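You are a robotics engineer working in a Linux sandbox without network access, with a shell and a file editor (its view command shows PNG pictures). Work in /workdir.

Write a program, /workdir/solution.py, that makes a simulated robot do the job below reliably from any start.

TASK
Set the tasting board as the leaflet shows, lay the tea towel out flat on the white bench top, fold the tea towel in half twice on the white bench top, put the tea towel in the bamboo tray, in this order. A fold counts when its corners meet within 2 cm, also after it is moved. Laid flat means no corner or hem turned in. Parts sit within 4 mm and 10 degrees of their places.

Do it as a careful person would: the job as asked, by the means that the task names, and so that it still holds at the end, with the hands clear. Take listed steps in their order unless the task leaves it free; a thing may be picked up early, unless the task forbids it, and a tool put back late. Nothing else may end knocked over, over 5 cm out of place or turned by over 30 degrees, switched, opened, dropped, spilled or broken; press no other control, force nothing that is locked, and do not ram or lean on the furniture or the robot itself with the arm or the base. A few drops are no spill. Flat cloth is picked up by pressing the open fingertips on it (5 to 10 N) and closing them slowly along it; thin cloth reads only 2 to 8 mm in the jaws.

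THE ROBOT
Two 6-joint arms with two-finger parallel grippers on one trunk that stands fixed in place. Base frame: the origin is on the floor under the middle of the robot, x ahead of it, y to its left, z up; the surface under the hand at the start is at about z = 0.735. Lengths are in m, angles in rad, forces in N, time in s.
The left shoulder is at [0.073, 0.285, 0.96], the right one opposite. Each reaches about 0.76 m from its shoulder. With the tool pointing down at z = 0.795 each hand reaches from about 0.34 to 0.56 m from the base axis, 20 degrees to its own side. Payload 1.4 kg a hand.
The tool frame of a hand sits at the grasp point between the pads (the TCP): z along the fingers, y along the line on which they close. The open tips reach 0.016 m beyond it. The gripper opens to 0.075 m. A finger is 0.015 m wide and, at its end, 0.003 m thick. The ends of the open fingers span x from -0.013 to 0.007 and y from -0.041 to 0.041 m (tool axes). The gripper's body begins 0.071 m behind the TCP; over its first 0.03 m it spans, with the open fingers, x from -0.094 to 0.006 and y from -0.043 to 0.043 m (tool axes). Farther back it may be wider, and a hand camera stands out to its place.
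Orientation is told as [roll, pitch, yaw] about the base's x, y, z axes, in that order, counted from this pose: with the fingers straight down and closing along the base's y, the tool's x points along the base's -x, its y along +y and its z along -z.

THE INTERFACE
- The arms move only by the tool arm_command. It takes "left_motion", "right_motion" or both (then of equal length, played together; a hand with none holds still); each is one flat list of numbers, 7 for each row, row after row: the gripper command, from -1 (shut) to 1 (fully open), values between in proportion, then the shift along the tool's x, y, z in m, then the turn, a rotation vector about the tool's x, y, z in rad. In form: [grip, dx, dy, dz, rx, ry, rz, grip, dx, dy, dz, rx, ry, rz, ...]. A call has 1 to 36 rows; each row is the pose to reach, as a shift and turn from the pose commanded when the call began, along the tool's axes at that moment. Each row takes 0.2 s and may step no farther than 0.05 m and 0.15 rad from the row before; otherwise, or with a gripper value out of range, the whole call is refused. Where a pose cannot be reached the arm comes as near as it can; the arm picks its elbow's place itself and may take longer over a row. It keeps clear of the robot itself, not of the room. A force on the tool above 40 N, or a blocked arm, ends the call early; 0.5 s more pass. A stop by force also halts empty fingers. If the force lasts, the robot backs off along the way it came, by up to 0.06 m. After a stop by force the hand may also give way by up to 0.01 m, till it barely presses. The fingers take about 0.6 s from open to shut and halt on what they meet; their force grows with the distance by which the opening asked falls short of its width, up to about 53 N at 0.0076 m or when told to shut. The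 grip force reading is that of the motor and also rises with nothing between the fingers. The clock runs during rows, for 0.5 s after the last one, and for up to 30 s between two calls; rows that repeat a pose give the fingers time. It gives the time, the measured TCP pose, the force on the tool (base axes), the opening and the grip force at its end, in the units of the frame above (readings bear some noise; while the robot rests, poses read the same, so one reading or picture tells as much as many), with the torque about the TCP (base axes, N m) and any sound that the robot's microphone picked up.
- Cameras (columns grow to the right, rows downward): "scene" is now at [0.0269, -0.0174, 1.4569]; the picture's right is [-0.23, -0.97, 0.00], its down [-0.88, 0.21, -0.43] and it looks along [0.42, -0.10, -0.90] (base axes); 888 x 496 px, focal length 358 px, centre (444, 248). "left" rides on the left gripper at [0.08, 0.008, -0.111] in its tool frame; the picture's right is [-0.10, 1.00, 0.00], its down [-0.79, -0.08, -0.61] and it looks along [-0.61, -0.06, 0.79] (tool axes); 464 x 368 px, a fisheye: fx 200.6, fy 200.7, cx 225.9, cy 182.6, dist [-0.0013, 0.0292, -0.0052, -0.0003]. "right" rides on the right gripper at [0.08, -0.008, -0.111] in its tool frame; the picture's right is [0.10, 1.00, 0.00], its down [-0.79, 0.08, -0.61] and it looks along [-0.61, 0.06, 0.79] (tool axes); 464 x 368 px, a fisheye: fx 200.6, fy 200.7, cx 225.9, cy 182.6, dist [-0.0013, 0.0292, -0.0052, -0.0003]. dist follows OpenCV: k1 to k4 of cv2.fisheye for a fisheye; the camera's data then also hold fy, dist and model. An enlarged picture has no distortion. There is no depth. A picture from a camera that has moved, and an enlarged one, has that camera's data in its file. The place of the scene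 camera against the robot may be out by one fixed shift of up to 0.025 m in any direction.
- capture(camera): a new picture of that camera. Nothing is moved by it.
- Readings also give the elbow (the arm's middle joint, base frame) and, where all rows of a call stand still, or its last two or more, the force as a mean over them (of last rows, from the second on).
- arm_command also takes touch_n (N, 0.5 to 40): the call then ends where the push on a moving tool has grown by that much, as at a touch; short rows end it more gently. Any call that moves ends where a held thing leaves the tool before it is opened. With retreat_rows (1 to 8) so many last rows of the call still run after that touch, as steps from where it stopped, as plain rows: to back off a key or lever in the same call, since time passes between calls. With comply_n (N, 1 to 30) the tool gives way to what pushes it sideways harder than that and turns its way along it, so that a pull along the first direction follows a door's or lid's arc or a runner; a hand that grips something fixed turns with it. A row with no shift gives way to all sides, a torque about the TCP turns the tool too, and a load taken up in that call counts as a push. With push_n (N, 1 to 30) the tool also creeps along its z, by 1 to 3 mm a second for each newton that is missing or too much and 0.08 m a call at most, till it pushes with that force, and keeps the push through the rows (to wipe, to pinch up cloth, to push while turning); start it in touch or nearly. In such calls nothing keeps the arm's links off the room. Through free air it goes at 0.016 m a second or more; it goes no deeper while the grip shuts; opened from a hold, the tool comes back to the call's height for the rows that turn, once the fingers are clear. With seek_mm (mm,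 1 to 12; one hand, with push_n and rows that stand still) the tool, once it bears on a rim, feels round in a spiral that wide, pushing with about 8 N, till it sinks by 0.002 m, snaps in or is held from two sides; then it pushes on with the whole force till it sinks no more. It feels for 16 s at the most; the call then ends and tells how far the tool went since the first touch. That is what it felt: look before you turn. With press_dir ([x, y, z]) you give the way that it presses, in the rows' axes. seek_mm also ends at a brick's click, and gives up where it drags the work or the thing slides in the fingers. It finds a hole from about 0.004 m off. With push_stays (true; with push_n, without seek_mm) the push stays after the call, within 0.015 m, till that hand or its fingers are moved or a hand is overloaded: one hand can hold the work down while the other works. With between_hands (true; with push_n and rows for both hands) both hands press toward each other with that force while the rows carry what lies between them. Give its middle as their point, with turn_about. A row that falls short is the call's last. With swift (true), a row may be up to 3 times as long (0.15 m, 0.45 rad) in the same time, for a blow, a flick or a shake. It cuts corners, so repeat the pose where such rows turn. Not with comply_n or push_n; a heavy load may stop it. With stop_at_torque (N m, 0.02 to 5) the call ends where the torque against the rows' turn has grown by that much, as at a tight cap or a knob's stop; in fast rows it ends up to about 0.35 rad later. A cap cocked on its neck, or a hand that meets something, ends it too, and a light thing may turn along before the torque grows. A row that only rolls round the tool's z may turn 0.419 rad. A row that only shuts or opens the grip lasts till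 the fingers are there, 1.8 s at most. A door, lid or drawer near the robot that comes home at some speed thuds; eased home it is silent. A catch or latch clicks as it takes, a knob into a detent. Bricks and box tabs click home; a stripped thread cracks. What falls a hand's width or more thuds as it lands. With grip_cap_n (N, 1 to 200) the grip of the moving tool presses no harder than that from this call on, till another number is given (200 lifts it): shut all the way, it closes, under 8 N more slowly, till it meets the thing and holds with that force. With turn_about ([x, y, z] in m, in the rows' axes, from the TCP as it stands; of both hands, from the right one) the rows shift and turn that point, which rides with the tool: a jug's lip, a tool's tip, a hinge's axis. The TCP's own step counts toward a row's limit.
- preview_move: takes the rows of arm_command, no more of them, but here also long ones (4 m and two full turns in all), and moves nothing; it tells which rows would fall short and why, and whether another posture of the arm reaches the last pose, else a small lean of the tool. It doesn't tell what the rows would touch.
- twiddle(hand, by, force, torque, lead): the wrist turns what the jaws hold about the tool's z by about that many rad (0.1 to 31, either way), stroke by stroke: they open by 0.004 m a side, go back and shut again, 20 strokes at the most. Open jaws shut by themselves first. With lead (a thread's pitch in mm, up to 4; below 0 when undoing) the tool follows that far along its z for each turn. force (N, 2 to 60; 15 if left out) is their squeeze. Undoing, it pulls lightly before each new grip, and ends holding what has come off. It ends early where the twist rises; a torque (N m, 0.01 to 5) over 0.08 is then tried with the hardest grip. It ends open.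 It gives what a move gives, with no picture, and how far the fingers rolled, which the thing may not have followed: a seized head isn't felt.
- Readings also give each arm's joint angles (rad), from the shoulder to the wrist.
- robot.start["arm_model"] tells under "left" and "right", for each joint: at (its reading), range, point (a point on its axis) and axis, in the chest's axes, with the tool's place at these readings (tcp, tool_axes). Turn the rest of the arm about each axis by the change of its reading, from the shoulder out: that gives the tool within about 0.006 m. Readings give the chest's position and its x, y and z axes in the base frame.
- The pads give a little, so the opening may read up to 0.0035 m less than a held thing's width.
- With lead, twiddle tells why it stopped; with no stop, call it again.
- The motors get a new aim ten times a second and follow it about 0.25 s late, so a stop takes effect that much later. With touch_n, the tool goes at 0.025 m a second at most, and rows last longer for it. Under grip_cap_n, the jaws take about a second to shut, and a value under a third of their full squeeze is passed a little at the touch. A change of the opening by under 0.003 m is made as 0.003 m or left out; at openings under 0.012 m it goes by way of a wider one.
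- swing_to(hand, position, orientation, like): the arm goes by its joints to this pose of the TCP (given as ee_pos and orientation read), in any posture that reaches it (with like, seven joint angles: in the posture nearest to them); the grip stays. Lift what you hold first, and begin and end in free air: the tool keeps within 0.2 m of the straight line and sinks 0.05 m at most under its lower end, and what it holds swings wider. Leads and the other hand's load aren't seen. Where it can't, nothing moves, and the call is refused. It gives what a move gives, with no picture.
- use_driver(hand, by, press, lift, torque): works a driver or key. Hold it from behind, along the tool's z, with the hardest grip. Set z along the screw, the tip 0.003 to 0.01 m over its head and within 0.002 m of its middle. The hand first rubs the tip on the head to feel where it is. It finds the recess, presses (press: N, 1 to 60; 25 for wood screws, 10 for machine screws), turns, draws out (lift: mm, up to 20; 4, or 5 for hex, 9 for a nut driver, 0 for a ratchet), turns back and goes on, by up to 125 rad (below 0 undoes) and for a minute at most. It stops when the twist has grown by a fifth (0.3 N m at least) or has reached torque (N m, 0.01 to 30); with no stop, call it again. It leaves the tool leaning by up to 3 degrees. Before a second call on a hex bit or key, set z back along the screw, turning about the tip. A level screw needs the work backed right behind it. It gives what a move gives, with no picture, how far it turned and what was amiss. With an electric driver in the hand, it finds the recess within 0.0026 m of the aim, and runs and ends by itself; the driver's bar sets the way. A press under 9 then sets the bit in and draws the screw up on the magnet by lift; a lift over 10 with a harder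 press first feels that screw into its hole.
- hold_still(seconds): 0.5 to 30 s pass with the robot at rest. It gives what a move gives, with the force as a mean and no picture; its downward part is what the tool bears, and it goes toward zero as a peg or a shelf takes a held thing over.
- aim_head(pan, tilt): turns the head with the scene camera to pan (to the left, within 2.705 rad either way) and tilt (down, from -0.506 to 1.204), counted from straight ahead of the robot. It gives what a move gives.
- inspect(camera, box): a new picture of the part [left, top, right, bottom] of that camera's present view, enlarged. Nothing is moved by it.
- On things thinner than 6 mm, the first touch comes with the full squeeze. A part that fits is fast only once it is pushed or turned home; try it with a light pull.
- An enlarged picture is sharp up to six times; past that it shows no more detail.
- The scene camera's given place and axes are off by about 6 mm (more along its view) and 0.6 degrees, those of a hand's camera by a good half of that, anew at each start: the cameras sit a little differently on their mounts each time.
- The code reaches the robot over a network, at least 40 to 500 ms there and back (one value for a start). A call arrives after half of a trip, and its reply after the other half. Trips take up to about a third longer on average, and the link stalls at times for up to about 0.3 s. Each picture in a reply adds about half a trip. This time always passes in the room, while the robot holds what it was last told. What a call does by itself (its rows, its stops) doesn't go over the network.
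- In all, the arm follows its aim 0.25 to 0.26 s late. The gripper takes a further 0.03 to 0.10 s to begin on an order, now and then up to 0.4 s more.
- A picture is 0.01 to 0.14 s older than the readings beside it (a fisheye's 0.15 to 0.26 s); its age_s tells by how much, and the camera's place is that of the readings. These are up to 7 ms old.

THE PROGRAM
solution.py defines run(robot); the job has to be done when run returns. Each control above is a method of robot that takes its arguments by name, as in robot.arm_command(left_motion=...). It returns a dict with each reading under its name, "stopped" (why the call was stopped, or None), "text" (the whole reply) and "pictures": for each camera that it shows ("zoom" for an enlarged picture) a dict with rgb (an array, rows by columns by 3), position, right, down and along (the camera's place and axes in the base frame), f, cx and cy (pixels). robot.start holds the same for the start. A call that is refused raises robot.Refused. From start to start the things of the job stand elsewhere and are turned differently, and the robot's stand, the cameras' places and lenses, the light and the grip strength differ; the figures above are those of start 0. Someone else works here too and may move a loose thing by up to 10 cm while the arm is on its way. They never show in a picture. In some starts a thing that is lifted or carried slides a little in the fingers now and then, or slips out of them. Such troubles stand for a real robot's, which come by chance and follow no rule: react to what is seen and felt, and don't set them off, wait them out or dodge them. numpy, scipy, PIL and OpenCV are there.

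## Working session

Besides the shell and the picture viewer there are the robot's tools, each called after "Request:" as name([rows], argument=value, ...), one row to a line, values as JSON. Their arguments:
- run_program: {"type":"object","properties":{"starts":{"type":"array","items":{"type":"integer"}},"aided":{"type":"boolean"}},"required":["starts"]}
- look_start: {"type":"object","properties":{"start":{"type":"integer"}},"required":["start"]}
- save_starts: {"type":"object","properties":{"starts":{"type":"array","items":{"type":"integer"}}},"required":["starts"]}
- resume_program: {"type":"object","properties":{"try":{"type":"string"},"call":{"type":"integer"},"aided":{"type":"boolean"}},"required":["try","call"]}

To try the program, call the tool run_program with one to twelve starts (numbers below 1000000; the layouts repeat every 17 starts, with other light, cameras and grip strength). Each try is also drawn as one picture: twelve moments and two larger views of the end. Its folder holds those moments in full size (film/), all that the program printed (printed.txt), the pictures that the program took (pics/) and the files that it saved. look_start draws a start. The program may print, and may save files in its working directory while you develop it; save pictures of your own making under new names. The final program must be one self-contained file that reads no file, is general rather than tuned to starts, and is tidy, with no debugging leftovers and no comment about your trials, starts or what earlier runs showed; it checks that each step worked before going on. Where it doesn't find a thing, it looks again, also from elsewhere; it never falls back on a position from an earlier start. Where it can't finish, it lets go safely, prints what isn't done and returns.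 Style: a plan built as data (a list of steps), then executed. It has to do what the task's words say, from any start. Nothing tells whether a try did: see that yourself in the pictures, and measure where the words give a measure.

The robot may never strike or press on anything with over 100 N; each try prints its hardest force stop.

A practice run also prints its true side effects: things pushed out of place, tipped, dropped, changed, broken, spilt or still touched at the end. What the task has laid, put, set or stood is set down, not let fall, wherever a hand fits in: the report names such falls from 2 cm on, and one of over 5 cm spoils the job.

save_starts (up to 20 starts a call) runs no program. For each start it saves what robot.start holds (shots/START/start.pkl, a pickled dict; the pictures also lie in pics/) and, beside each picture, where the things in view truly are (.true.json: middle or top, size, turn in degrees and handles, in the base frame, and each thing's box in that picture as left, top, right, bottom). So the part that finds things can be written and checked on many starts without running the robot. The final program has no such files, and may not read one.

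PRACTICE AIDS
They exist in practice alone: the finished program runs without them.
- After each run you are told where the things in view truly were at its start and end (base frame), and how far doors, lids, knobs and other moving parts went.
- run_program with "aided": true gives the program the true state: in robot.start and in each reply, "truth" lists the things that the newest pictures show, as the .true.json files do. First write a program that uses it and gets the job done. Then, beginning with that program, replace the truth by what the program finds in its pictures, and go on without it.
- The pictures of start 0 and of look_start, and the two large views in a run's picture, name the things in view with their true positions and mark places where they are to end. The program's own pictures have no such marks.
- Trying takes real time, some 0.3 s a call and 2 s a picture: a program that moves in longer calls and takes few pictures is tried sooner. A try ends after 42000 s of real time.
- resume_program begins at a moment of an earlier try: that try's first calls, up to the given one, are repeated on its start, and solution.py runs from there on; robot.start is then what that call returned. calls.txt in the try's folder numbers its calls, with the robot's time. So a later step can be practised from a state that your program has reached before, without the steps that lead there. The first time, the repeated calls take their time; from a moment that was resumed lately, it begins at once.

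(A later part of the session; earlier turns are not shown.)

```bash
cd /workdir; cat src/g_tea.py src/d_things.py
```

```text
# ---------------------------------------------------------------- setting the board

Grasp = namedtuple("Grasp", "ease hand lean take put")  # take, put: the tool's yaw at both ends
LEANS = (0.0, 0.12, 0.25, 0.38, 0.5, 0.62)
YAWS = np.radians(np.arange(0, 360, 10))
PART_GRIP = 20.0


def holding(kind, place, yaw, lean):
    """The tool's pose when it holds a part that stands in this place."""
    R = tool_axes(yaw, lean)
    return Pose(place.p + UP * kind.held_at - R[:, 2] * (TIP - kind.sunk), R)


def open_for(kind, taking):
    return min(kind.width + (0.024 if taking else 0.012), FULL_OPENING)


def ease_table(job, hand, kind, place, taking, without=None):
    """How well a hand can hold a part in a place, for each lean and each yaw from the part's own."""
    room, cloth = Room(job.blocks(without)), Room(b for b in job.cloth_blocks if norm(b.pose.p - place.p) < 0.12)
    balls = hand_balls(open_for(kind, taking))
    sight = np.array([[0.08 * share, 0, -0.111 * share, 0.0] for share in (0.25, 0.4, 0.55, 0.7)])
    cone, body = sight + np.outer([0.022, 0.018, 0.014, 0.009], [0, 0, 0, 1]), Room(ROBOT_BLOCKS)
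    table = np.full((len(LEANS), len(YAWS)), -9.0)
    for (i, lean), (j, turn) in itertools.product(enumerate(LEANS), enumerate(YAWS)):
        askew = abs(math.sin(turn)) if kind is POT else 0.0
        tool = holding(kind, place, place.yaw + turn, lean)
        reach = min(job.rig.slack(hand, tool), job.rig.slack(hand, tool.shifted(0.045 * UP)) + 0.15) / 0.7
        if askew > 0.58 or reach < 0:
            continue
        clear = min(room.gap(tool, balls) / 0.013, room.gap(tool, sight) / 0.01 + 0.5,
                    body.gap(tool.shifted(0.05 * UP), cone) / 0.02 + 0.6)
        cost = 0.5 * lean ** 2 + 0.15 * lean + 0.3 * askew ** 2 + 0.03 * abs(wrap(place.yaw + turn - facing_out(hand, tool.p)))
        cost += 12 * min(max(0.006 - cloth.gap(tool, balls), 0), 0.03)
        cost += sum(0.3 for who, tried in job.failed
                    if who == hand and norm(tried.p - tool.p) < 0.03 and norm(rotvec(tried.R.T @ tool.R)) < 0.3)
        if clear > 0.1:
            table[i, j] = min(reach, clear, 1.0) - cost
    return table


def best_grasp(hand, kind, start, takes, goal, puts):
    """The best way for one hand to move a part, from the ease tables at both ends."""
    pairs = np.minimum(takes[:, :, None], puts[:, None, :]) + 0.3 * (takes[:, :, None] + puts[:, None, :])
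    if kind is POT:
        pairs = np.where(np.eye(len(YAWS), dtype=bool), pairs, -99.0)
    i, j, k = np.unravel_index(pairs.argmax(), pairs.shape)
    return Grasp(min(takes[i, j], puts[i, k]), hand, LEANS[i], start.yaw + YAWS[j], goal.yaw + YAWS[k])


def free_spots(job, kind, without=None):
    """Places on the bare bench with room for a part and the fingers."""
    room = Room(job.blocks(without) + job.cloth_blocks)
    grid = lifted(list(itertools.product(np.arange(0.24, 0.6, 0.04), np.arange(-0.6, 0.61, 0.04))), BENCH_Z)
    need = 0.075 if kind is POT else 0.055
    return [p for p, free in zip(grid, room.distance(grid)) if free > need and job.in_open(p, 0.06)]


def plan_move(job, part, goal):
    """A grasp that takes a part to its goal, or to a stop on the bench from where another grasp does."""
    kind = part.kind
    takes = {hand: ease_table(job, hand, kind, part.pose, True, part) for hand in SIDES}
    puts = {hand: ease_table(job, hand, kind, goal, False, part) for hand in SIDES}
    direct = max(best_grasp(hand, kind, part.pose, takes[hand], goal, puts[hand]) for hand in SIDES)
    best = (direct.ease + 0.15, direct, None)
    if direct.ease < 0.25:
        spots = sorted(free_spots(job, kind, part), key=lambda p: sum(
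            min(abs(norm(p[:2] - shoulder(hand)[:2]) - 0.38) + 0.1 * (ease.max() < 0.3) * 9 for hand, ease in end.items())
            for end in (takes, puts)) + 0.1 * norm(p - part.pose.p))
        for spot, yaw in itertools.product(spots[:6], np.arange(8) * np.pi / 4 if kind is POT else [0.0]):
            stop = upright(spot, yaw)
            there = {hand: ease_table(job, hand, kind, stop, True, part) for hand in SIDES}
            first = max(best_grasp(hand, kind, part.pose, takes[hand], stop, there[hand]) for hand in SIDES)
            second = max(best_grasp(hand, kind, stop, there[hand], goal, puts[hand]) for hand in SIDES)
            best = max(best, (min(first.ease, second.ease), first, stop), key=lambda option: option[0])
    if best[1].ease < -2:
        raise Trouble(f"no hand can move the {kind.name}")
    return best[1:]


def fit_in_hand_view(job, hand, view, kind, edges, guess, *slacks):
    """A part's pose in an enlarged picture by a hand's camera; a later (shift, tilt) counts if it fits clearly better."""
    reach = (0.06 if kind is POT else 0.035) + 1.5 * slacks[-1][0]
    close = job.rig.zoom(hand, view, guess(UP * kind.height * 0.6) + reach * np.concatenate([np.eye(3), -np.eye(3)]))
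    fits = [fit_part(edges, close, guess, shift, tilt, job.finger_mask(hand, close)) for shift, tilt in slacks]
    fit = max(enumerate(fits), key=lambda each: each[1].share - 0.1 * each[0])[1]
    dbg("shares", *[each.share for each in fits])
    if fit.share < 0.45:
        raise Trouble(f"the hand's camera doesn't show the {kind.name} clearly")
    if kind is POT:
        return spout_turn(close, fit.pose, np.arange(-0.6, 0.61, 0.1)), close
    return fit.pose, close


def sight_part(job, hand, part, far):
    """Sets a hand right by a standing part as its camera sees it."""
    view, kind, guess = job.hand_view(hand), part.kind, part.pose
    if far:
        if hand not in job.sighted:
            with contextlib.suppress(Trouble):
                job.sight_board(hand, view, job.on_board())
        lift = guess.p[2] - BENCH_Z
        view.pose = view.pose.shifted(-UP * lift)
        spots = spots_of(kind, view, guess.p, 0.1)
        view.pose = view.pose.shifted(UP * lift)
        spot = min(spots, key=lambda s: norm(s - guess.p[:2]), default=guess.p[:2])
        if norm(spot - guess.p[:2]) < 0.045:
            guess = Pose(at(spot, guess.p[2]), guess.R)
    seen, close = fit_in_hand_view(job, hand, view, kind, kind.edges, guess, (0.01, 0.04) if far else (0.004, 0.015))
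    dbg("part seen", (seen.p - part.pose.p) * 1e3, np.degrees(rotvec(seen.R @ part.pose.R.T)))
    if norm(seen.p[:2] - part.pose.p[:2]) > 0.04 or abs(wrap(seen.yaw - part.pose.yaw)) > 0.3:
        raise Trouble(f"the {kind.name} isn't where it was")
    job.rig.register(hand, [view, close], Pose(seen.p, turn_between(UP, seen.R[:, 2])), upright(part.pose.p))


def take(job, part, grasp):
    rig, hand, kind = job.rig, grasp.hand, part.kind
    tool = holding(kind, part.pose, grasp.take, grasp.lean)
    job.failed.append((hand, tool))
    job.come_to({hand: drawn_in(rig, hand, tool.shifted(UP * (0.06 if kind is POT else 0.05)))}, open_for(kind, True))
    sight_part(job, hand, part, True)
    above = tool.shifted(UP * (kind.height - kind.held_at + kind.sunk + 0.008))
    rig.move({hand: [drawn_in(rig, hand, above, 0.0)]}, pace=0.015)
    sight_part(job, hand, part, False)
    rig.move({hand: [above.toward(tool, 0.3), tool]}, pace=0.008)
    for _ in range(3):
        sight_part(job, hand, part, False)
        if norm(rig.pose(hand).p - tool.p) < 0.0022:
            break
        rig.settle(hand, tool)
    dbg("at grasp", tool.inverse()(rig.pose(hand).p) * 1e3)
    rig.grip([hand], kind.width + 0.005)
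    rig.grip([hand], 0.0, grip_cap_n=PART_GRIP)
    rig.grip([hand], 0.0, rows=3)
    dbg("width", rig.width(hand), rig.state[hand + "_finger_force"])
    if abs(rig.width(hand) - kind.width) > 0.005:
        raise Trouble(f"the fingers missed the {kind.name}")
    standing = part.pose if kind is POT else upright(part.pose.p, grasp.take)
    job.held[hand] = Part(kind, rig.pose(hand).inverse() @ standing)
    job.loose = [other for other in job.loose if other is not part]
    job.failed.pop()


def sight_held(job, hand, view, edges):
    """Finds how the part sits in the fingers; gives its pose in the room."""
    rig, (kind, held) = job.rig, job.held[hand]
    if rig.width(hand) < kind.width - 0.008:
        raise Trouble(f"the {kind.name} has slipped out")
    seen, _ = fit_in_hand_view(job, hand, view, kind, edges, rig.pose(hand) @ held, (0.0015, 0.015), (0.006, 0.12))
    job.held[hand] = Part(kind, rig.pose(hand).inverse() @ seen)
    dbg("held", (job.held[hand].pose.p - held.p) * 1e3, np.degrees(rotvec(job.held[hand].pose.R @ held.R.T)))
    return seen


def tool_for(job, hand, place):
    """The tool's pose that has the held part in this place."""
    return place @ job.held[hand].pose.inverse()


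def carry(job, hand, place):
    """Takes the held part low over the other things to a place."""
    rig, (kind, held) = job.rig, job.held[hand]
    body = np.concatenate([kind.body[::8], POT_LIMBS[:, :3]]) if kind is POT else kind.body[::8]
    balls = np.concatenate([hand_balls(kind.width), np.insert(held(body), 3, 0.002, axis=1)])
    tool = tool_for(job, hand, place)
    way = way_over(rig, hand, tool.at_height(max(tool.p[2], rig.pose(hand).p[2] + 0.015)), balls,
                   Room(job.blocks() + job.cloth_blocks))
    rig.move({hand: way[:1]}, pace=0.015)
    rig.move({hand: way[1:]})


def let_go(job, hand):
    rig, kind = job.rig, job.held.pop(hand).kind
    rig.grip([hand], open_for(kind, False), rows=2)
    rig.move({hand: [drawn_in(rig, hand, rig.pose(hand).shifted(0.028 * UP), 0.0)]}, pace=0.012)


def stand_on_bench(job, hand, place):
    rig = job.rig
    carry(job, hand, place.shifted(0.02 * UP))
    with contextlib.suppress(Trouble):
        sight_held(job, hand, job.hand_view(hand), job.held[hand].kind.edges)
    rig.move({hand: [tool_for(job, hand, place.shifted(0.012 * UP))]}, pace=0.015)
    for depth in (0.006, 0.012, 0.018):
        tool = tool_for(job, hand, place.shifted(-depth * UP))
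        rig.move({hand: [tool]}, pace=0.004)
        if rig.pose(hand).p[2] > tool.p[2] + 0.004:
            break
    let_go(job, hand)


def seat_pose(job, seat):
    """Where a part belongs now; the lid goes by the pot as it stands."""
    if seat.kind is LID:
        return job.board @ upright(at(job.placed["teapot"].p, seat.place.p[2]))
    return job.board @ seat.place


def misfit(seen, place):
    """A part's distance from its place, its height over it and its tilt."""
    return norm((seen.p - place.p)[:2]), seen.p[2] - place.p[2], math.acos(min(seen.R[2, 2], 1.0))


def yaw_for_seat(job, grasp, seat):
    """The best yaw of the tool for putting the held part in its seat."""
    place = seat_pose(job, seat)
    eases = ease_table(job, grasp.hand, seat.kind, place, False)[LEANS.index(grasp.lean)]
    if seat.kind is POT:
        turn = tool_yaw(tool_for(job, grasp.hand, place)) - place.yaw
        eases = np.where(np.abs(wrap(YAWS - turn)) < YAWS[1], eases, -9)
    if eases.max() < -2:
        raise Trouble("the board has been moved out of this grasp's reach")
    return place.yaw + YAWS[eases.argmax()]


def set_in_seat(job, grasp, seat):
    """Lowers the held part into its seat by eye."""
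    rig, hand, kind, yaw = job.rig, grasp.hand, seat.kind, grasp.put

    def goal(height):
        place = seat_pose(job, seat)
        return upright(place.p + height * UP, place.yaw if kind is POT else yaw)

    def tool_over(height):
        """The tool's pose for the part at this height, as upright as the arm can have it."""
        now = rig.pose(hand) @ job.held[hand].pose
        tools = [tool_for(job, hand, Pose(goal(height).p, now.toward(goal(height), share).R)) for share in (1, 0.5, 0)]
        return next((tool for tool in tools if rig.slack(hand, tool) > 0.02), tools[-1])

    carry(job, hand, goal(kind.drop + 0.02))
    sunk = False
    for attempt in range(16):
        view = job.hand_view(hand)
        if not sunk or kind is CUP:
            sight_held(job, hand, view, kind.seated_edges if kind is LID else kind.edges)
        if job.sight_board(hand, view, job.on_board() + [Part(kind, rig.pose(hand) @ job.held[hand].pose)]):
            yaw = yaw_for_seat(job, grasp, seat)
            carry(job, hand, goal(kind.drop + 0.02))
            continue
        seen = rig.pose(hand) @ job.held[hand].pose
        off, height, tilt = misfit(seen, goal(0))
        dbg("seat", sunk, (seen.p - goal(0).p) * 1e3, np.degrees(tilt), np.degrees(wrap(seen.yaw - goal(0).yaw)))
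        if height < 0.0018 and off < 0.003:
            return
        sunk = not sunk and height < kind.drop + 0.007 and off < kind.play * (1 + attempt / 16)
        if sunk:
            rig.settle(hand, rig.pose(hand).shifted(-(height + 0.002) * UP), sink=True)
        else:
            rig.settle(hand, tool_over(kind.drop + (0.004 if attempt else 0.006)))
    raise Trouble(f"the {kind.name} doesn't go into its place")


def place_part(job, seat):
    """Puts a loose part of the right kind in a seat and checks how it sits."""
    if seat.name in job.placed:
        return
    for _ in range(3):
        job.survey()
        goal = seat_pose(job, seat)
        parts = [part for part in job.loose if part.kind is seat.kind]
        if not parts:
            raise Trouble(f"no loose {seat.kind.name} is in view")
        part = min(parts, key=lambda p: norm(p.pose.p - goal.p))
        grasp, stop = plan_move(job, part, goal)
        dbg("grasp", seat.name, *grasp, stop and stop.p)
        take(job, part, grasp)
        if stop is None:
            break
        stand_on_bench(job, grasp.hand, stop if seat.kind is POT else upright(stop.p, grasp.put))
    else:
        raise Trouble(f"the {seat.kind.name} can't be brought to its place")
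    hand = grasp.hand
    set_in_seat(job, grasp, seat)
    guess = job.rig.pose(hand) @ job.held[hand].pose
    let_go(job, hand)
    view = job.hand_view(hand)
    job.sight_board(hand, view, job.on_board() + [Part(seat.kind, guess)])
    seen, _ = fit_in_hand_view(job, hand, view, seat.kind, seat.kind.seated_edges, guess, (0.0015, 0.015), (0.005, 0.1))
    off, height, tilt = misfit(seen, job.board @ seat.place)
    turn = abs(wrap(seen.yaw - job.board.yaw)) if seat.kind is POT else 0.0
    dbg("PLACED", seat.name, (job.board.inverse()(seen.p) - seat.place.p) * 1e3, np.degrees(tilt), np.degrees(turn))
    if off > 0.0033 or height > 0.0025 or tilt > 0.1 or turn > 0.12:
        raise Trouble(f"the {seat.kind.name} doesn't sit right")
    job.placed[seat.name] = job.board.inverse() @ levelled(seen, (job.board @ seat.place).p[2])
# ---------------------------------------------------------------- the things

# The board's own axes: origin in the middle of its top, the cup row on the -y side.
BOARD_HALF, BOARD_THICK, SEAT_DEPTH = np.array([0.1, 0.075]), 0.016, 0.005
BOARD_Z = BENCH_Z + BOARD_THICK
POT_SEAT = np.array([0.0, 0.036])
CUP_SEATS = np.array([[-0.0673, -0.0405], [0.0, -0.0405], [0.0673, -0.0405]])
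POT_SEAT_RADIUS, CUP_SEAT_RADIUS = 0.0228, 0.0158
TRAY_HALF, TRAY_RIM_Z, TRAY_FLOOR_Z = np.array([0.1075, 0.1075]), BENCH_Z + 0.022, BENCH_Z + 0.004
BENCH_HALF = np.array([0.36, 0.6])


def slab_edges(eye, half, thick, corner=0.006, measure="warm"):
    """The outline of a slab whose top is at its origin."""
    edges = []
    for axis, sign in itertools.product((0, 1), (-1, 1)):
        out = sign * np.eye(3)[axis]
        along = np.cross(UP, out)
        foot = -thick if eye @ out > half[axis] else 0.0
        run = np.linspace(-1, 1, 30)[:, None] * (half[1 - axis] - corner)
        edges.append(Edge(out * half[axis] + run * along + UP * foot,
                          np.tile(along, (30, 1)), np.tile(out, (30, 1)), measure, 0.03))
    return edges


def board_edges(eye, reach):
    edges = slab_edges(eye, BOARD_HALF, BOARD_THICK)
    if reach < 0.005:
        edges.append(ring(POT_SEAT_RADIUS, 0.0, "-light", 0.012, POT_SEAT))
        edges += [ring(CUP_SEAT_RADIUS, 0.0, "-light", 0.012, seat, 36) for seat in CUP_SEATS]
    return edges


def tray_edges(eye, reach):
    return slab_edges(eye, TRAY_HALF, TRAY_RIM_Z - BENCH_Z, 0.02)


def bench_edges(eye, reach):
    """The bench's outline; for the finer fits only its near part, which the camera sees best."""
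    edges = slab_edges(eye, BENCH_HALF, 0.025, 0.02, "-green")
    return edges if reach > 0.035 else [part_of(edge, norm((edge.points - eye)[:, :2]) < 0.8) for edge in edges
                                        if norm((edge.points - eye)[:, :2]).min() < 0.8]


def turned(profile):
    """Points on the round body with this profile of (radius, height), given in mm."""
    circle = heading(np.arange(90) * 2 * np.pi / 90)
    return np.concatenate([lifted(circle * r / 1000, z / 1000) for r, z in profile])


def tube(knots):
    """Balls (x, y, z, radius) along a line of (x, z, radius), given in mm."""
    knots = np.array(knots) / 1000
    steps = np.linspace(0, len(knots) - 1, 4 * len(knots))
    x, z, radius = (np.interp(steps, np.arange(len(knots)), column) for column in knots.T)
    return np.stack([x, 0 * x, z, radius], 1)


# A part's own axes: origin in the middle of its foot; the pot's spout points along -x.
CUP_BODY = turned([(14.5, 0), (22, 18), (24.3, 26), (25, 35)])
POT_BODY = turned([(21.4, 0), (27, 14), (29, 21), (29, 33), (26.3, 42), (21.1, 48)])
LID_BODY = turned([(16.6, 0), (22, 7), (22, 9.3), (6.5, 25), (3, 27)])
POT_LIMBS = np.concatenate([
    tube([(28, 39.5, 3.2), (39.7, 41, 3.2), (46, 37, 3.2), (47.8, 29, 3.2), (46, 23, 3.2), (41.6, 20.3, 3.2), (30, 19, 3.2)]),
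    tube([(-29, 20.5, 5.5), (-41.7, 26, 4.5), (-46, 33, 4), (-49.3, 41, 3.2)])])
CUP_MOUTH, POT_MOUTH = 0.0225, 0.0191


def cup_edges(eye, reach):
    return [ring(CUP_MOUTH, 0.0334, "glaze", 0.012, count=96)]


def pot_edges(eye, reach):
    edges = [silhouette(eye, POT_BODY, "red", 0.04)]
    if reach < 0.005:
        edges.append(ring(POT_MOUTH, 0.048, "-light", 0.012))
    return edges


def lid_edges(eye, reach):
    return [silhouette(eye, LID_BODY, "red", 0.04)]


def seated_pot_edges(eye, reach):
    return [part_of(edge, edge.points[:, 2] > 0.01) for edge in pot_edges(eye, reach)]


def seated_lid_edges(eye, reach):
    """The far side of the lid's outline, and the dark band round its rim on the near side."""
    far, band, toward = lid_edges(eye, reach)[0], ring(0.022, 0.0093, "light", 0.015), at(unit(eye[:2]), 0)
    return [part_of(far, far.outward @ toward < 0), part_of(band, band.outward @ toward > 0.3)]


# held_at: the height at which the pads hold it; sunk: how far up the fingers that lies from their tips.
# drop, play: how deep its seat is, and how far off the middle it still goes in.
Kind = namedtuple("Kind", "name body edges seated_edges radius height width held_at sunk drop play")
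CUP = Kind("cup", CUP_BODY, cup_edges, cup_edges, 0.025, 0.035, 0.049, 0.028, 0.009, SEAT_DEPTH, 0.0011)
POT = Kind("teapot", POT_BODY, pot_edges, seated_pot_edges, 0.029, 0.048, 0.057, 0.027, 0.011, SEAT_DEPTH, 0.0011)
LID = Kind("lid", LID_BODY, lid_edges, seated_lid_edges, 0.022, 0.027, 0.0125, 0.022, 0.005, 0.007, 0.0016)


def finger_clouds(opening):
    """Points round each finger, in the tool's axes."""
    cloud = np.array([(x, opening / 2 + y, TIP - back) for back in (0.0, 0.06)
                      for x in (0.0065, -0.0065 - back) for y in (0.0, 0.0034 + 0.17 * back)])
    return [cloud, cloud * [1, -1, 1]]


def finger_edges(opening):
    """The two edges that taper toward each fingertip, in the tool's axes."""
    back, edges = np.linspace(0.002, 0.017, 16)[:, None], []
    for side in (-1, 1):
        for start, way, outward in (([-0.0065, 0.0004, TIP], [-1, 0, -1], -1), ([0.0065, 0.0034, TIP], [0, 0.17, -1], 1)):
            start, way = (start + np.array([0, opening / 2, 0])) * [1, side, 1], np.array(way) * [1, side, 1]
            edges.append(Edge(start + back * way, np.tile(unit(way), (16, 1)),
                              np.tile([0, side * outward, 0], (16, 1)), "-light", 0.05))
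    return edges
```

```bash
cd /workdir; cat src/f_world.py src/e_find.py
```

```text
# ---------------------------------------------------------------- what is where

BRISK = {"pace": 0.044, "turn": 0.135}
OPEN_HAND = hand_balls(0.05)
PATIENCE = 12000.0  # seconds after which the towel is not laid out anew


def parked(hand):
    return Pose(np.array([0.06, 0.56 * SIDES[hand], 0.97]), tool_axes(1.5 * SIDES[hand]))


def part_blocks(part):
    pose, kind = upright(part.pose.p, part.pose.yaw), part.kind
    base = pose.p[2]
    if kind is LID:
        return [Block(pose, np.zeros(2), kind.radius, base + 0.013), Block(pose, np.zeros(2), 0.007, base + kind.height)]
    blocks = [Block(pose, np.zeros(2), kind.radius, base + kind.height)]
    if kind is POT:
        blocks.append(Block(pose, np.array([0.048, 0.0]), 0.005, base + 0.045))
    return blocks


class Job:
    """The robot and what is known of the bench."""

    def __init__(self, robot):
        self.rig = Rig(robot)
        self.scene = None  # the last picture of the whole bench
        self.bench = self.board = self.leaflet = self.tray = None
        self.placed = {}  # by seat name: the part's pose in the board's axes
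        self.loose, self.cloth_blocks = [], []
        self.held = {}  # by hand: the part in it, posed in the tool's axes
        self.tuned = set()  # the hands whose cameras have been set against their fingers
        self.sighted = set()  # the hands that have been set right by the board or the tray
        self.failed = []  # ways of taking hold that came to nothing
        self.outer = {}  # by hand that holds the towel's edge: the side of the outer finger along the tool's y
        self.place = None  # where the towel is laid out; x points away from the robot
        self.folds = []  # for each fold, the way from the loose edges to its crease
        self.lays = 0  # how often the towel has been lifted to open it
        self.chance = np.random.default_rng(0)

    def has_time(self):
        return self.rig.state["clock"] < PATIENCE

    def blocks(self, without=None, tray_open=False):
        blocks = [*ROBOT_BLOCKS, Block(self.board, BOARD_HALF, 0.0, BOARD_Z)]
        if self.leaflet:
            blocks.append(self.leaflet)
        if self.tray and tray_open:
            wall = upright([TRAY_HALF[0] - 0.004, 0, 0])
            blocks += [Block(self.tray @ upright([0, 0, 0], side * np.pi / 2) @ wall, np.array([0.004, TRAY_HALF[1]]), 0.0,
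                             TRAY_RIM_Z) for side in range(4)]
        elif self.tray:
            blocks.append(Block(self.tray, TRAY_HALF, 0.0, TRAY_RIM_Z))
        return blocks + [block for part in self.on_board() + self.loose if part is not without
                         for block in part_blocks(part)]

    def on_board(self):
        return [Part(seat.kind, self.board @ self.placed[seat.name]) for seat in SEATS if seat.name in self.placed]

    def in_open(self, point, margin):
        """Whether a point is on the bench, and neither on nor behind the leaflet."""
        behind = self.leaflet and beyond_edge(self.leaflet.pose @ upright([0.3, 0, 0]),
                                              self.leaflet.half + [0.31, 0.1], point) < 0
        return beyond_edge(self.bench, BENCH_HALF, point) < -margin and not behind

    def over(self, hand, pose, z, least=0.05):
        """A pose at a height over another, drawn in till it is in reach and clear of the leaflet."""
        pose = drawn_in(self.rig, hand, pose.at_height(z), least)
        for _ in range(24 if self.leaflet else 0):
            if Room([self.leaflet]).gap(pose, OPEN_HAND) > 0.02:
                break
            pose = pose.shifted(-0.005 * at(heading(facing_out(hand, pose.p)), 0))
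        return pose

    def round_to(self, hand, a, b):
        """The way of an empty hand between two poses well over the bench."""
        return [self.over(hand, pose, pose.p[2], 0.0) for pose in way_round(self.rig, hand, a, b)]

    def rising(self, hand):
        """The way that lifts an empty hand well over the things on the bench."""
        pose = self.rig.pose(hand)
        return [self.over(hand, pose, z) for z in (0.83, 0.9) if z > pose.p[2] + 0.015] or [pose]

    def park(self, wanted=SIDES):
        """Takes the arms out of the scene camera's view."""
        rig = self.rig
        hands = [hand for hand in wanted if norm(rig.pose(hand).p - parked(hand).p) > 0.05]
        for hand in [hand for hand in hands if not rig.elbow_up(hand)]:
            rig.swing(hand, parked(hand))
            hands.remove(hand)
        ways = {hand: self.rising(hand) for hand in hands}
        if ways:
            rig.move({hand: way + self.round_to(hand, way[-1], parked(hand)) for hand, way in ways.items()}, **BRISK)
        for hand in [hand for hand in wanted if hand in rig.unsure]:
            rig.swing(hand, parked(hand))

    def way_to(self, hand, pose):
        """The way of an empty hand to well over a pose."""
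        up = self.rising(hand)
        return up + self.round_to(hand, up[-1], self.over(hand, pose, max(pose.p[2], 0.9), 0.3))

    def parted(self, poses):
        """Poses of the hands, moved aside toward their shoulders as far as it takes for them to rise and turn freely."""
        balls, room = hand_balls(0.04), Room(self.blocks())
        for _ in range(15 if len(poses) > 1 else 0):
            if arms_gap(poses, balls) > 0.06:
                break
            steps = {hand: pose.shifted(0.01 * at(unit((shoulder(hand) - pose.p)[:2] + [0.25, 0]), 0))
                     for hand, pose in poses.items()}
            poses = {hand: step if room.gap(step, balls) > 0.015 and self.rig.slack(hand, step) > 0.02 else poses[hand]
                     for hand, step in steps.items()}
        return poses

    def come_to(self, goals, opening):
        """Brings empty hands down to poses from above."""
        rig, aside = self.rig, self.parted(goals)
        rig.move({hand: self.way_to(hand, pose) for hand, pose in aside.items()}, opening, **BRISK)
        rig.move({hand: [self.over(hand, pose, max(pose.p[2], 0.84), 0.02), pose] + [goals[hand]] * (aside is not goals)
                  for hand, pose in aside.items()})

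    def survey(self):
        """Looks the bench over with the arms out of the way; gives the picture."""
        rig = self.rig
        self.park()
        view = self.scene = rig.look("scene")
        if self.tray is None:
            tray, score = find_tray(view, WORK_MIDDLE, 0.75, [])
            self.tray = levelled(tray, BENCH_Z) if score > 0.75 else None
        board, close = board_in_scene(rig, view, self.tray)
        if self.board is None:
            rig.shift_camera("scene", [view, close], UP * (BOARD_Z - board.p[2]))
            board = board.at_height(BOARD_Z)
            self.bench = find_bench(view, robot_mask(rig, view))
            self.placed = {seat.name: seat.place for seat in seats_filled(close, board)}
        else:
            board = Pose(close.on_level(close.project(board.p), BOARD_Z), board.R)
        self.board = levelled(board, BOARD_Z)
        self.leaflet = find_leaflet(view, self.bench, self.board) or self.leaflet
        others = [block for block in (Block(self.board, BOARD_HALF, 0.0, BOARD_Z), self.leaflet) if block]
        tray, score = find_tray(view, WORK_MIDDLE, 0.75, others)
        if score > 0.55:
            self.tray = levelled(tray, BENCH_Z)
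        self.cloth_blocks = self.heap_blocks(view)
        self.loose = self.loose_parts(view) if len(self.placed) < len(SEATS) else []
        dbg("survey", self.board.p, np.degrees(self.board.yaw), list(self.placed), *[(p.kind.name, p.pose.p.round(3).tolist()) for p in self.loose])
        return view

    def heap_blocks(self, view):
        """Posts that stand for the crumpled towel."""
        chart = Chart(WORK_MIDDLE, 0.6, 0.005, BENCH_Z + 0.01)
        cloth = (chart.draw(view, is_cloth(view)) > 0.5) & (beyond_edge(self.bench, BENCH_HALF, chart.points) < -0.02)
        depth = ndimage.distance_transform_edt(opened(cloth, 1))[::4, ::4] * chart.cell
        return [Block(upright(point), np.zeros(2), 0.011, BENCH_Z + min(0.02 + inset, 0.055))
                for point, inset in zip(chart.points[::4, ::4][depth > 0], depth[depth > 0])]

    def loose_parts(self, view):
        parts = []
        for kind in (POT, LID, CUP):
            for spot in spots_of(kind, view, WORK_MIDDLE, 0.75):
                taken = any(norm(spot - part.pose.p[:2]) < 0.033 for part in self.on_board() + parts)
                if taken or not self.in_open(spot, 0.005):
                    continue
                base = BOARD_Z - 0.002 if beyond_edge(self.board, BOARD_HALF, spot) < 0 else BENCH_Z
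                middle = view.on_level(view.project(at(spot, BENCH_Z + 0.7 * kind.height)), base + 0.7 * kind.height)
                close = self.rig.zoom("scene", view, middle + 0.065 * np.concatenate([np.eye(3), -np.eye(3)]))
                fit = fit_part(kind.edges, close, upright(at(middle, base)), [0.005, 0.005, 0.0005], 0.01)
                if fit.share > 0.5:
                    pose = spout_turn(close, fit.pose, np.arange(-3.1, 3.2, 0.1)) if kind is POT else fit.pose
                    parts.append(Part(kind, levelled(pose, base)))
                else:
                    dbg("not a", kind.name, spot, fit.share)
        return parts

    def hand_view(self, hand):
        """A picture by a hand's camera, whose place is set against the fingertips at the first chance."""
        rig = self.rig
        view = rig.look(hand)
        if hand not in self.tuned and hand not in self.held and rig.width(hand) > 0.03:
            tool = rig.pose(hand)
            fit = fit_pose([view], lambda eye, reach: finger_edges(rig.width(hand)), tool,
                           [0.004, 0.004, 0.004, 0, 0, 0], [0.006, 0.004, 0.002, 0.001])
            dbg("fingers", hand, tool.inverse()(fit.pose.p), fit.share)
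            if fit.share > 0.7:
                rig.shift_camera(hand, [view], tool.p - fit.pose.p)
                self.tuned.add(hand)
        return view

    def finger_mask(self, hand, view):
        tool = self.rig.pose(hand)
        return view.covered([tool(cloud) for cloud in finger_clouds(self.rig.width(hand))], 2).astype(np.float32)

    def sight_board(self, hand, view, parts=()):
        """Sets a hand right by the board as its camera sees it; True if the board is not where it was."""
        hidden = np.maximum(not_board(view), view.covered([part.pose(part.kind.body) for part in parts], 3))
        seen = sight_slab(view, self.board, BOARD_HALF, board_edges, hidden)
        moved = norm(seen.p - self.board.p) > 0.035 or abs(wrap(seen.yaw - self.board.yaw)) > 0.17
        if moved:
            self.board = levelled(seen, BOARD_Z)
        self.rig.register(hand, [view], seen, self.board)
        self.sighted.add(hand)
        return moved

    def sight_tray(self, hand, view):
        """Sets a hand right by the tray as its camera sees it."""
        rim = self.tray.at_height(TRAY_RIM_Z)
        seen = sight_slab(view, rim, TRAY_HALF, tray_edges, not_board(view))
        if norm(seen.p - rim.p) > 0.04:
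            raise Trouble("the tray isn't where it was")
        self.rig.register(hand, [view], seen, rim)
        self.sighted.add(hand)


def sight_slab(view, guess, half, edges, hidden):
    """The pose of the board or the tray in a picture by a hand's camera."""
    def fitted(start, reaches):
        return fit_pose([view], edges, start, [0.012, 0.012, 0.008, 0.04, 0.04, 0.08],
                        [*reaches, 0.006, 0.003, 0.002, 0.001], [hidden])

    fit = fitted(guess, [])
    if fit.share < 0.75:
        chart = Chart(guess.p, 0.27, 0.004, guess.p[2])
        rough, _ = find_slab(chart, wood_evidence(view, chart), half, guess.yaw + np.arange(-0.6, 0.61, 0.06))
        fit = max(fit, *(fitted(start, reaches) for start in (guess, rough) for reaches in ([0.012], [0.02, 0.012])),
                  key=lambda f: f.share)
    dbg("slab seen", (fit.pose.p - guess.p) * 1e3, np.degrees(rotvec(fit.pose.R @ guess.R.T)), fit.share)
    if fit.share < 0.5:
        raise Trouble("the hand's camera doesn't show the board or the tray clearly")
    return fit.pose
# ---------------------------------------------------------------- finding the things

Part = namedtuple("Part", "kind pose")
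Seat = namedtuple("Seat", "name kind place")  # place: in the board's axes
SEATS = [Seat("teapot", POT, upright(at(POT_SEAT, -SEAT_DEPTH))),
         Seat("lid", LID, upright(at(POT_SEAT, -SEAT_DEPTH + 0.041))),
         *(Seat(f"cup {k + 1}", CUP, upright(at(seat, -SEAT_DEPTH))) for k, seat in enumerate(CUP_SEATS))]
WORK_MIDDLE = np.array([0.4, 0.0])


def is_wood(view):
    return (view.warm > 0.07) & (view.green < -0.02) & (view.red < 0.06)


def is_bare(view):
    return (np.abs(view.warm) < 0.04) & (np.abs(view.green) < 0.025) & (view.light > 0.5)


def is_clay(view):
    return view.red > 0.07


def is_glaze(view):
    return (view.green > 0.025) & (view.teal < 0.03)


def is_cloth(view):
    return view.teal > 0.05


def beyond_edge(slab, half, points):
    """How far points lie outside a rectangle, seen from above (below 0: inside)."""
    return (np.abs((np.asarray(points)[..., :2] - slab.p[:2]) @ slab.R[:2, :2]) - half).max(-1)


def slab_corners(slab, half, margin=0.0):
    return slab(lifted((half + margin) * np.array([[-1, -1], [1, -1], [1, 1], [-1, 1]]), 0.0))


def levelled(pose, z):
    return upright(at(pose.p, z), pose.yaw)


def find_bench(view, robot_mask):
    chart = Chart(WORK_MIDDLE, 1.1, 0.008)
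    top = chart.draw(view, (is_bare(view) | is_cloth(view) | is_wood(view)) & ~robot_mask) > 0.5
    green = chart.draw(view, (view.green > 0.03) & ~is_cloth(view) & ~robot_mask) > 0.5
    evidence = sum(blobs(opened(top, 2), 1)[:1]) - 3.0 * opened(green, 4)
    rough, score = find_slab(chart, evidence, BENCH_HALF, np.radians(np.arange(-90, 90, 3)), 0.0)
    if score < 0.2:
        raise Trouble("the white bench top isn't in view")
    bench = fit_pose([view], bench_edges, rough, [0.05, 0.05, 0, 0, 0, 0.15], [0.06, 0.04, 0.03, 0.02, 0.01],
                     [robot_mask.astype(np.float32)]).pose
    return upright(bench.p, bench.yaw + np.pi * (bench.R[:, 0] @ bench.p < 0))


def wood_evidence(view, chart):
    return chart.draw(view, np.where(is_wood(view), 1.0, -1.0 * is_bare(view)))


def not_board(view):
    """What may hide the board: the dark hand, clay, glaze and cloth."""
    dark = (view.light < 0.5) & (view.warm < 0.07)
    return grown(opened(dark & (view.light < 0.33) | is_clay(view) | (view.green > 0.03), 1), 1).astype(np.float32)


def board_in_scene(rig, view, tray):
    """The board's pose by the scene camera, its real height as that camera sees it, and the enlarged picture."""
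    chart = Chart(WORK_MIDDLE, 0.65, 0.005, BOARD_Z)
    evidence = wood_evidence(view, chart)
    if tray:
        evidence[beyond_edge(tray, TRAY_HALF, chart.points) < 0.02] = -1
    rough, score = find_slab(chart, evidence, BOARD_HALF, np.radians(np.arange(0, 180, 6)))
    if score < 0.2:
        raise Trouble("the tasting board isn't in view")
    corners = slab_corners(rough, BOARD_HALF, 0.02)
    close = rig.zoom("scene", view, np.concatenate([corners, corners + 0.06 * UP]))
    hidden, fits = [not_board(close)], []
    for yaw in (0, np.pi):
        guess = rough @ upright(np.zeros(3), yaw)
        fit = fit_pose([close], board_edges, guess, [0.02, 0.02, 0.02, 0.008, 0.008, 0.1],
                       [0.012, 0.006, 0.003, 0.0015, 0.001], hidden)
        fits.append((fit.share + clay_or_glaze(close, fit.pose), fit))
    fit = max(fits, key=lambda f: f[0])[1]
    if fit.share < 0.45:
        raise Trouble("the tasting board doesn't show clearly")
    return fit.pose, close


def clay_or_glaze(view, board):
    """How much of the pot and the cups shows where they would stand on a board in this pose."""
    tops = [(seat.kind, view.project((board @ seat.place)(UP * seat.kind.height))) for seat in SEATS]
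    return sum(0.2 * float(sample(is_glaze(view) if kind is CUP else is_clay(view), uv)) for kind, uv in tops)


def find_leaflet(view, bench, board):
    """The block that the leaflet's stand takes up, from the brown pictures on it; None if it doesn't show."""
    chart = Chart(board.p, 0.55, 0.004)
    prints = opened(ndimage.binary_fill_holes(chart.draw(view, view.warm > 0.05) > 0.5), 2)
    prints &= beyond_edge(board, BOARD_HALF, chart.points) > 0.03
    prints &= beyond_edge(bench, BENCH_HALF, chart.points) < 0.0
    back = bench.R[:, 0]
    patches = [chart.points[blob] for blob in blobs(prints, 0.0025 / chart.cell ** 2)]
    patches = [p for p in patches if (p.mean(0) - board.p) @ back > 0.08 and len(p) * chart.cell ** 2 < 0.035]
    if len(patches) < 2:
        return None
    points = np.concatenate(patches)
    facing = max((at(heading(bearing(back) + turn), 0) for turn in np.arange(-0.6, 0.6, 0.02)),
                 key=lambda d: (points @ d).min() - points.mean(0) @ d)
    front = (points @ facing).min()
    row = points[points @ facing < front + 0.1] @ np.cross(UP, facing)
    middle = (front + 0.085) * facing + (row.min() + row.max()) / 2 * np.cross(UP, facing)
    return Block(upright(at(middle, BENCH_Z), bearing(facing)), np.array([0.095, 0.22]), 0.0, BENCH_Z + 0.27)


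def find_tray(view, middle, reach, others):
    """The tray's pose in a view, and how much of it showed; others: blocks that it can't be."""
    chart = Chart(middle, reach, 0.005, TRAY_RIM_Z - 0.005)
    evidence = wood_evidence(view, chart)
    for block in others:
        evidence[beyond_edge(block.pose, block.half, chart.points) < 0.02] = -1
    rough, score = find_slab(chart, evidence, TRAY_HALF, np.radians(np.arange(-45, 45, 5)))
    fit = fit_pose([view], tray_edges, rough.at_height(TRAY_RIM_Z), [0.01, 0.01, 0.005, 0.01, 0.01, 0.1],
                   [0.012, 0.006, 0.003], [not_board(view)])
    return fit.pose, score if fit.share > 0.4 else 0.0


def spots_of(kind, view, middle, reach):
    """Where parts of a kind may stand, going by their colour and size."""
    if kind is CUP:
        chart = Chart(middle, reach, 0.002, BENCH_Z + CUP.height)
        return round_spots(chart, chart.draw(view, is_glaze(view)), 0.017, 0.027, 0.4)
    chart = Chart(middle, reach, 0.002, BENCH_Z + (0.03 if kind is POT else 0.01))
    clay = closed(chart.draw(view, is_clay(view)) > 0.5, 2)
    clay = ndimage.binary_fill_holes(clay)
    return round_spots(chart, clay, *((0.028, 0.038, 0.62) if kind is POT else (0.018, 0.027, 0.62)))


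def fit_part(edges, view, guess, shift, tilt, hidden=None):
    reaches = [r for r in (0.012, 0.007, 0.004, 0.003) if r < 1.6 * np.max(shift)] + [0.002, 0.001, 0.0007]
    return fit_pose([view], edges, guess, [*np.broadcast_to(shift, 3), tilt, tilt, 0.0], reaches, [hidden])


def spout_turn(view, pot, turns):
    """The pot's pose, turned about its axis so that its handle and spout lie on those in the picture."""
    clay = is_clay(view) | (view.light < 0.1) & (view.red > 0.05)
    centre = view.project(pot(UP * 0.025))
    scale = view.focal[0] / norm(pot.p - view.pose.p)
    rows, columns = np.indices(clay.shape)
    near = (np.hypot(columns - centre[0], rows - centre[1]) < 0.06 * scale) & ~view.covered([pot(POT_BODY)], 2)
    evidence = (np.where(clay, 1.0, -1.0 * (view.light > 0.33)) * near).astype(np.float32)

    def overlap(turn):
        mask = np.zeros(clay.shape, np.uint8)
        balls = (pot @ upright(np.zeros(3), turn))(POT_LIMBS[:, :3])
        radii = POT_LIMBS[:, 3] * view.focal[0] / ((balls - view.pose.p) @ view.pose.R[:, 2])
        for uv, radius in zip(np.round(view.project(balls) * 8).astype(int), radii):
            cv2.circle(mask, tuple(map(int, uv)), int(radius * 8), 1, -1, cv2.LINE_8, 3)
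        return cv2.sumElems(cv2.bitwise_and(evidence, evidence, mask=mask))[0]

    best = max(turns, key=overlap)
    best = max(best + np.arange(-0.05, 0.051, 0.01), key=overlap)
    return pot @ upright(np.zeros(3), best)


def seats_filled(view, board):
    """The seats in which the right part stands, going by an enlarged picture of the board."""
    filled = []
    for seat in SEATS:
        place = board @ seat.place
        if seat.kind is LID:
            mouth = sample(view.light, view.project(place(turned([(8, 10), (13, 10)])))).mean()
            belly = np.percentile(sample(view.light, view.project(place(turned([(24, 4)])))), 70)
            there = SEATS[0] in filled and mouth > 0.62 * belly
        else:
            fit = fit_part(seat.kind.seated_edges, view, place, [0.003, 0.003, 0.0005], 0.02)
            there = fit.share > 0.45 and norm(fit.pose.p - place.p) < 0.003
            if there and seat.kind is POT:
                there = abs(wrap(spout_turn(view, fit.pose, np.arange(-3.1, 3.2, 0.1)).yaw - place.yaw)) < 0.14
        if there:
            filled.append(seat)
    return filled
```

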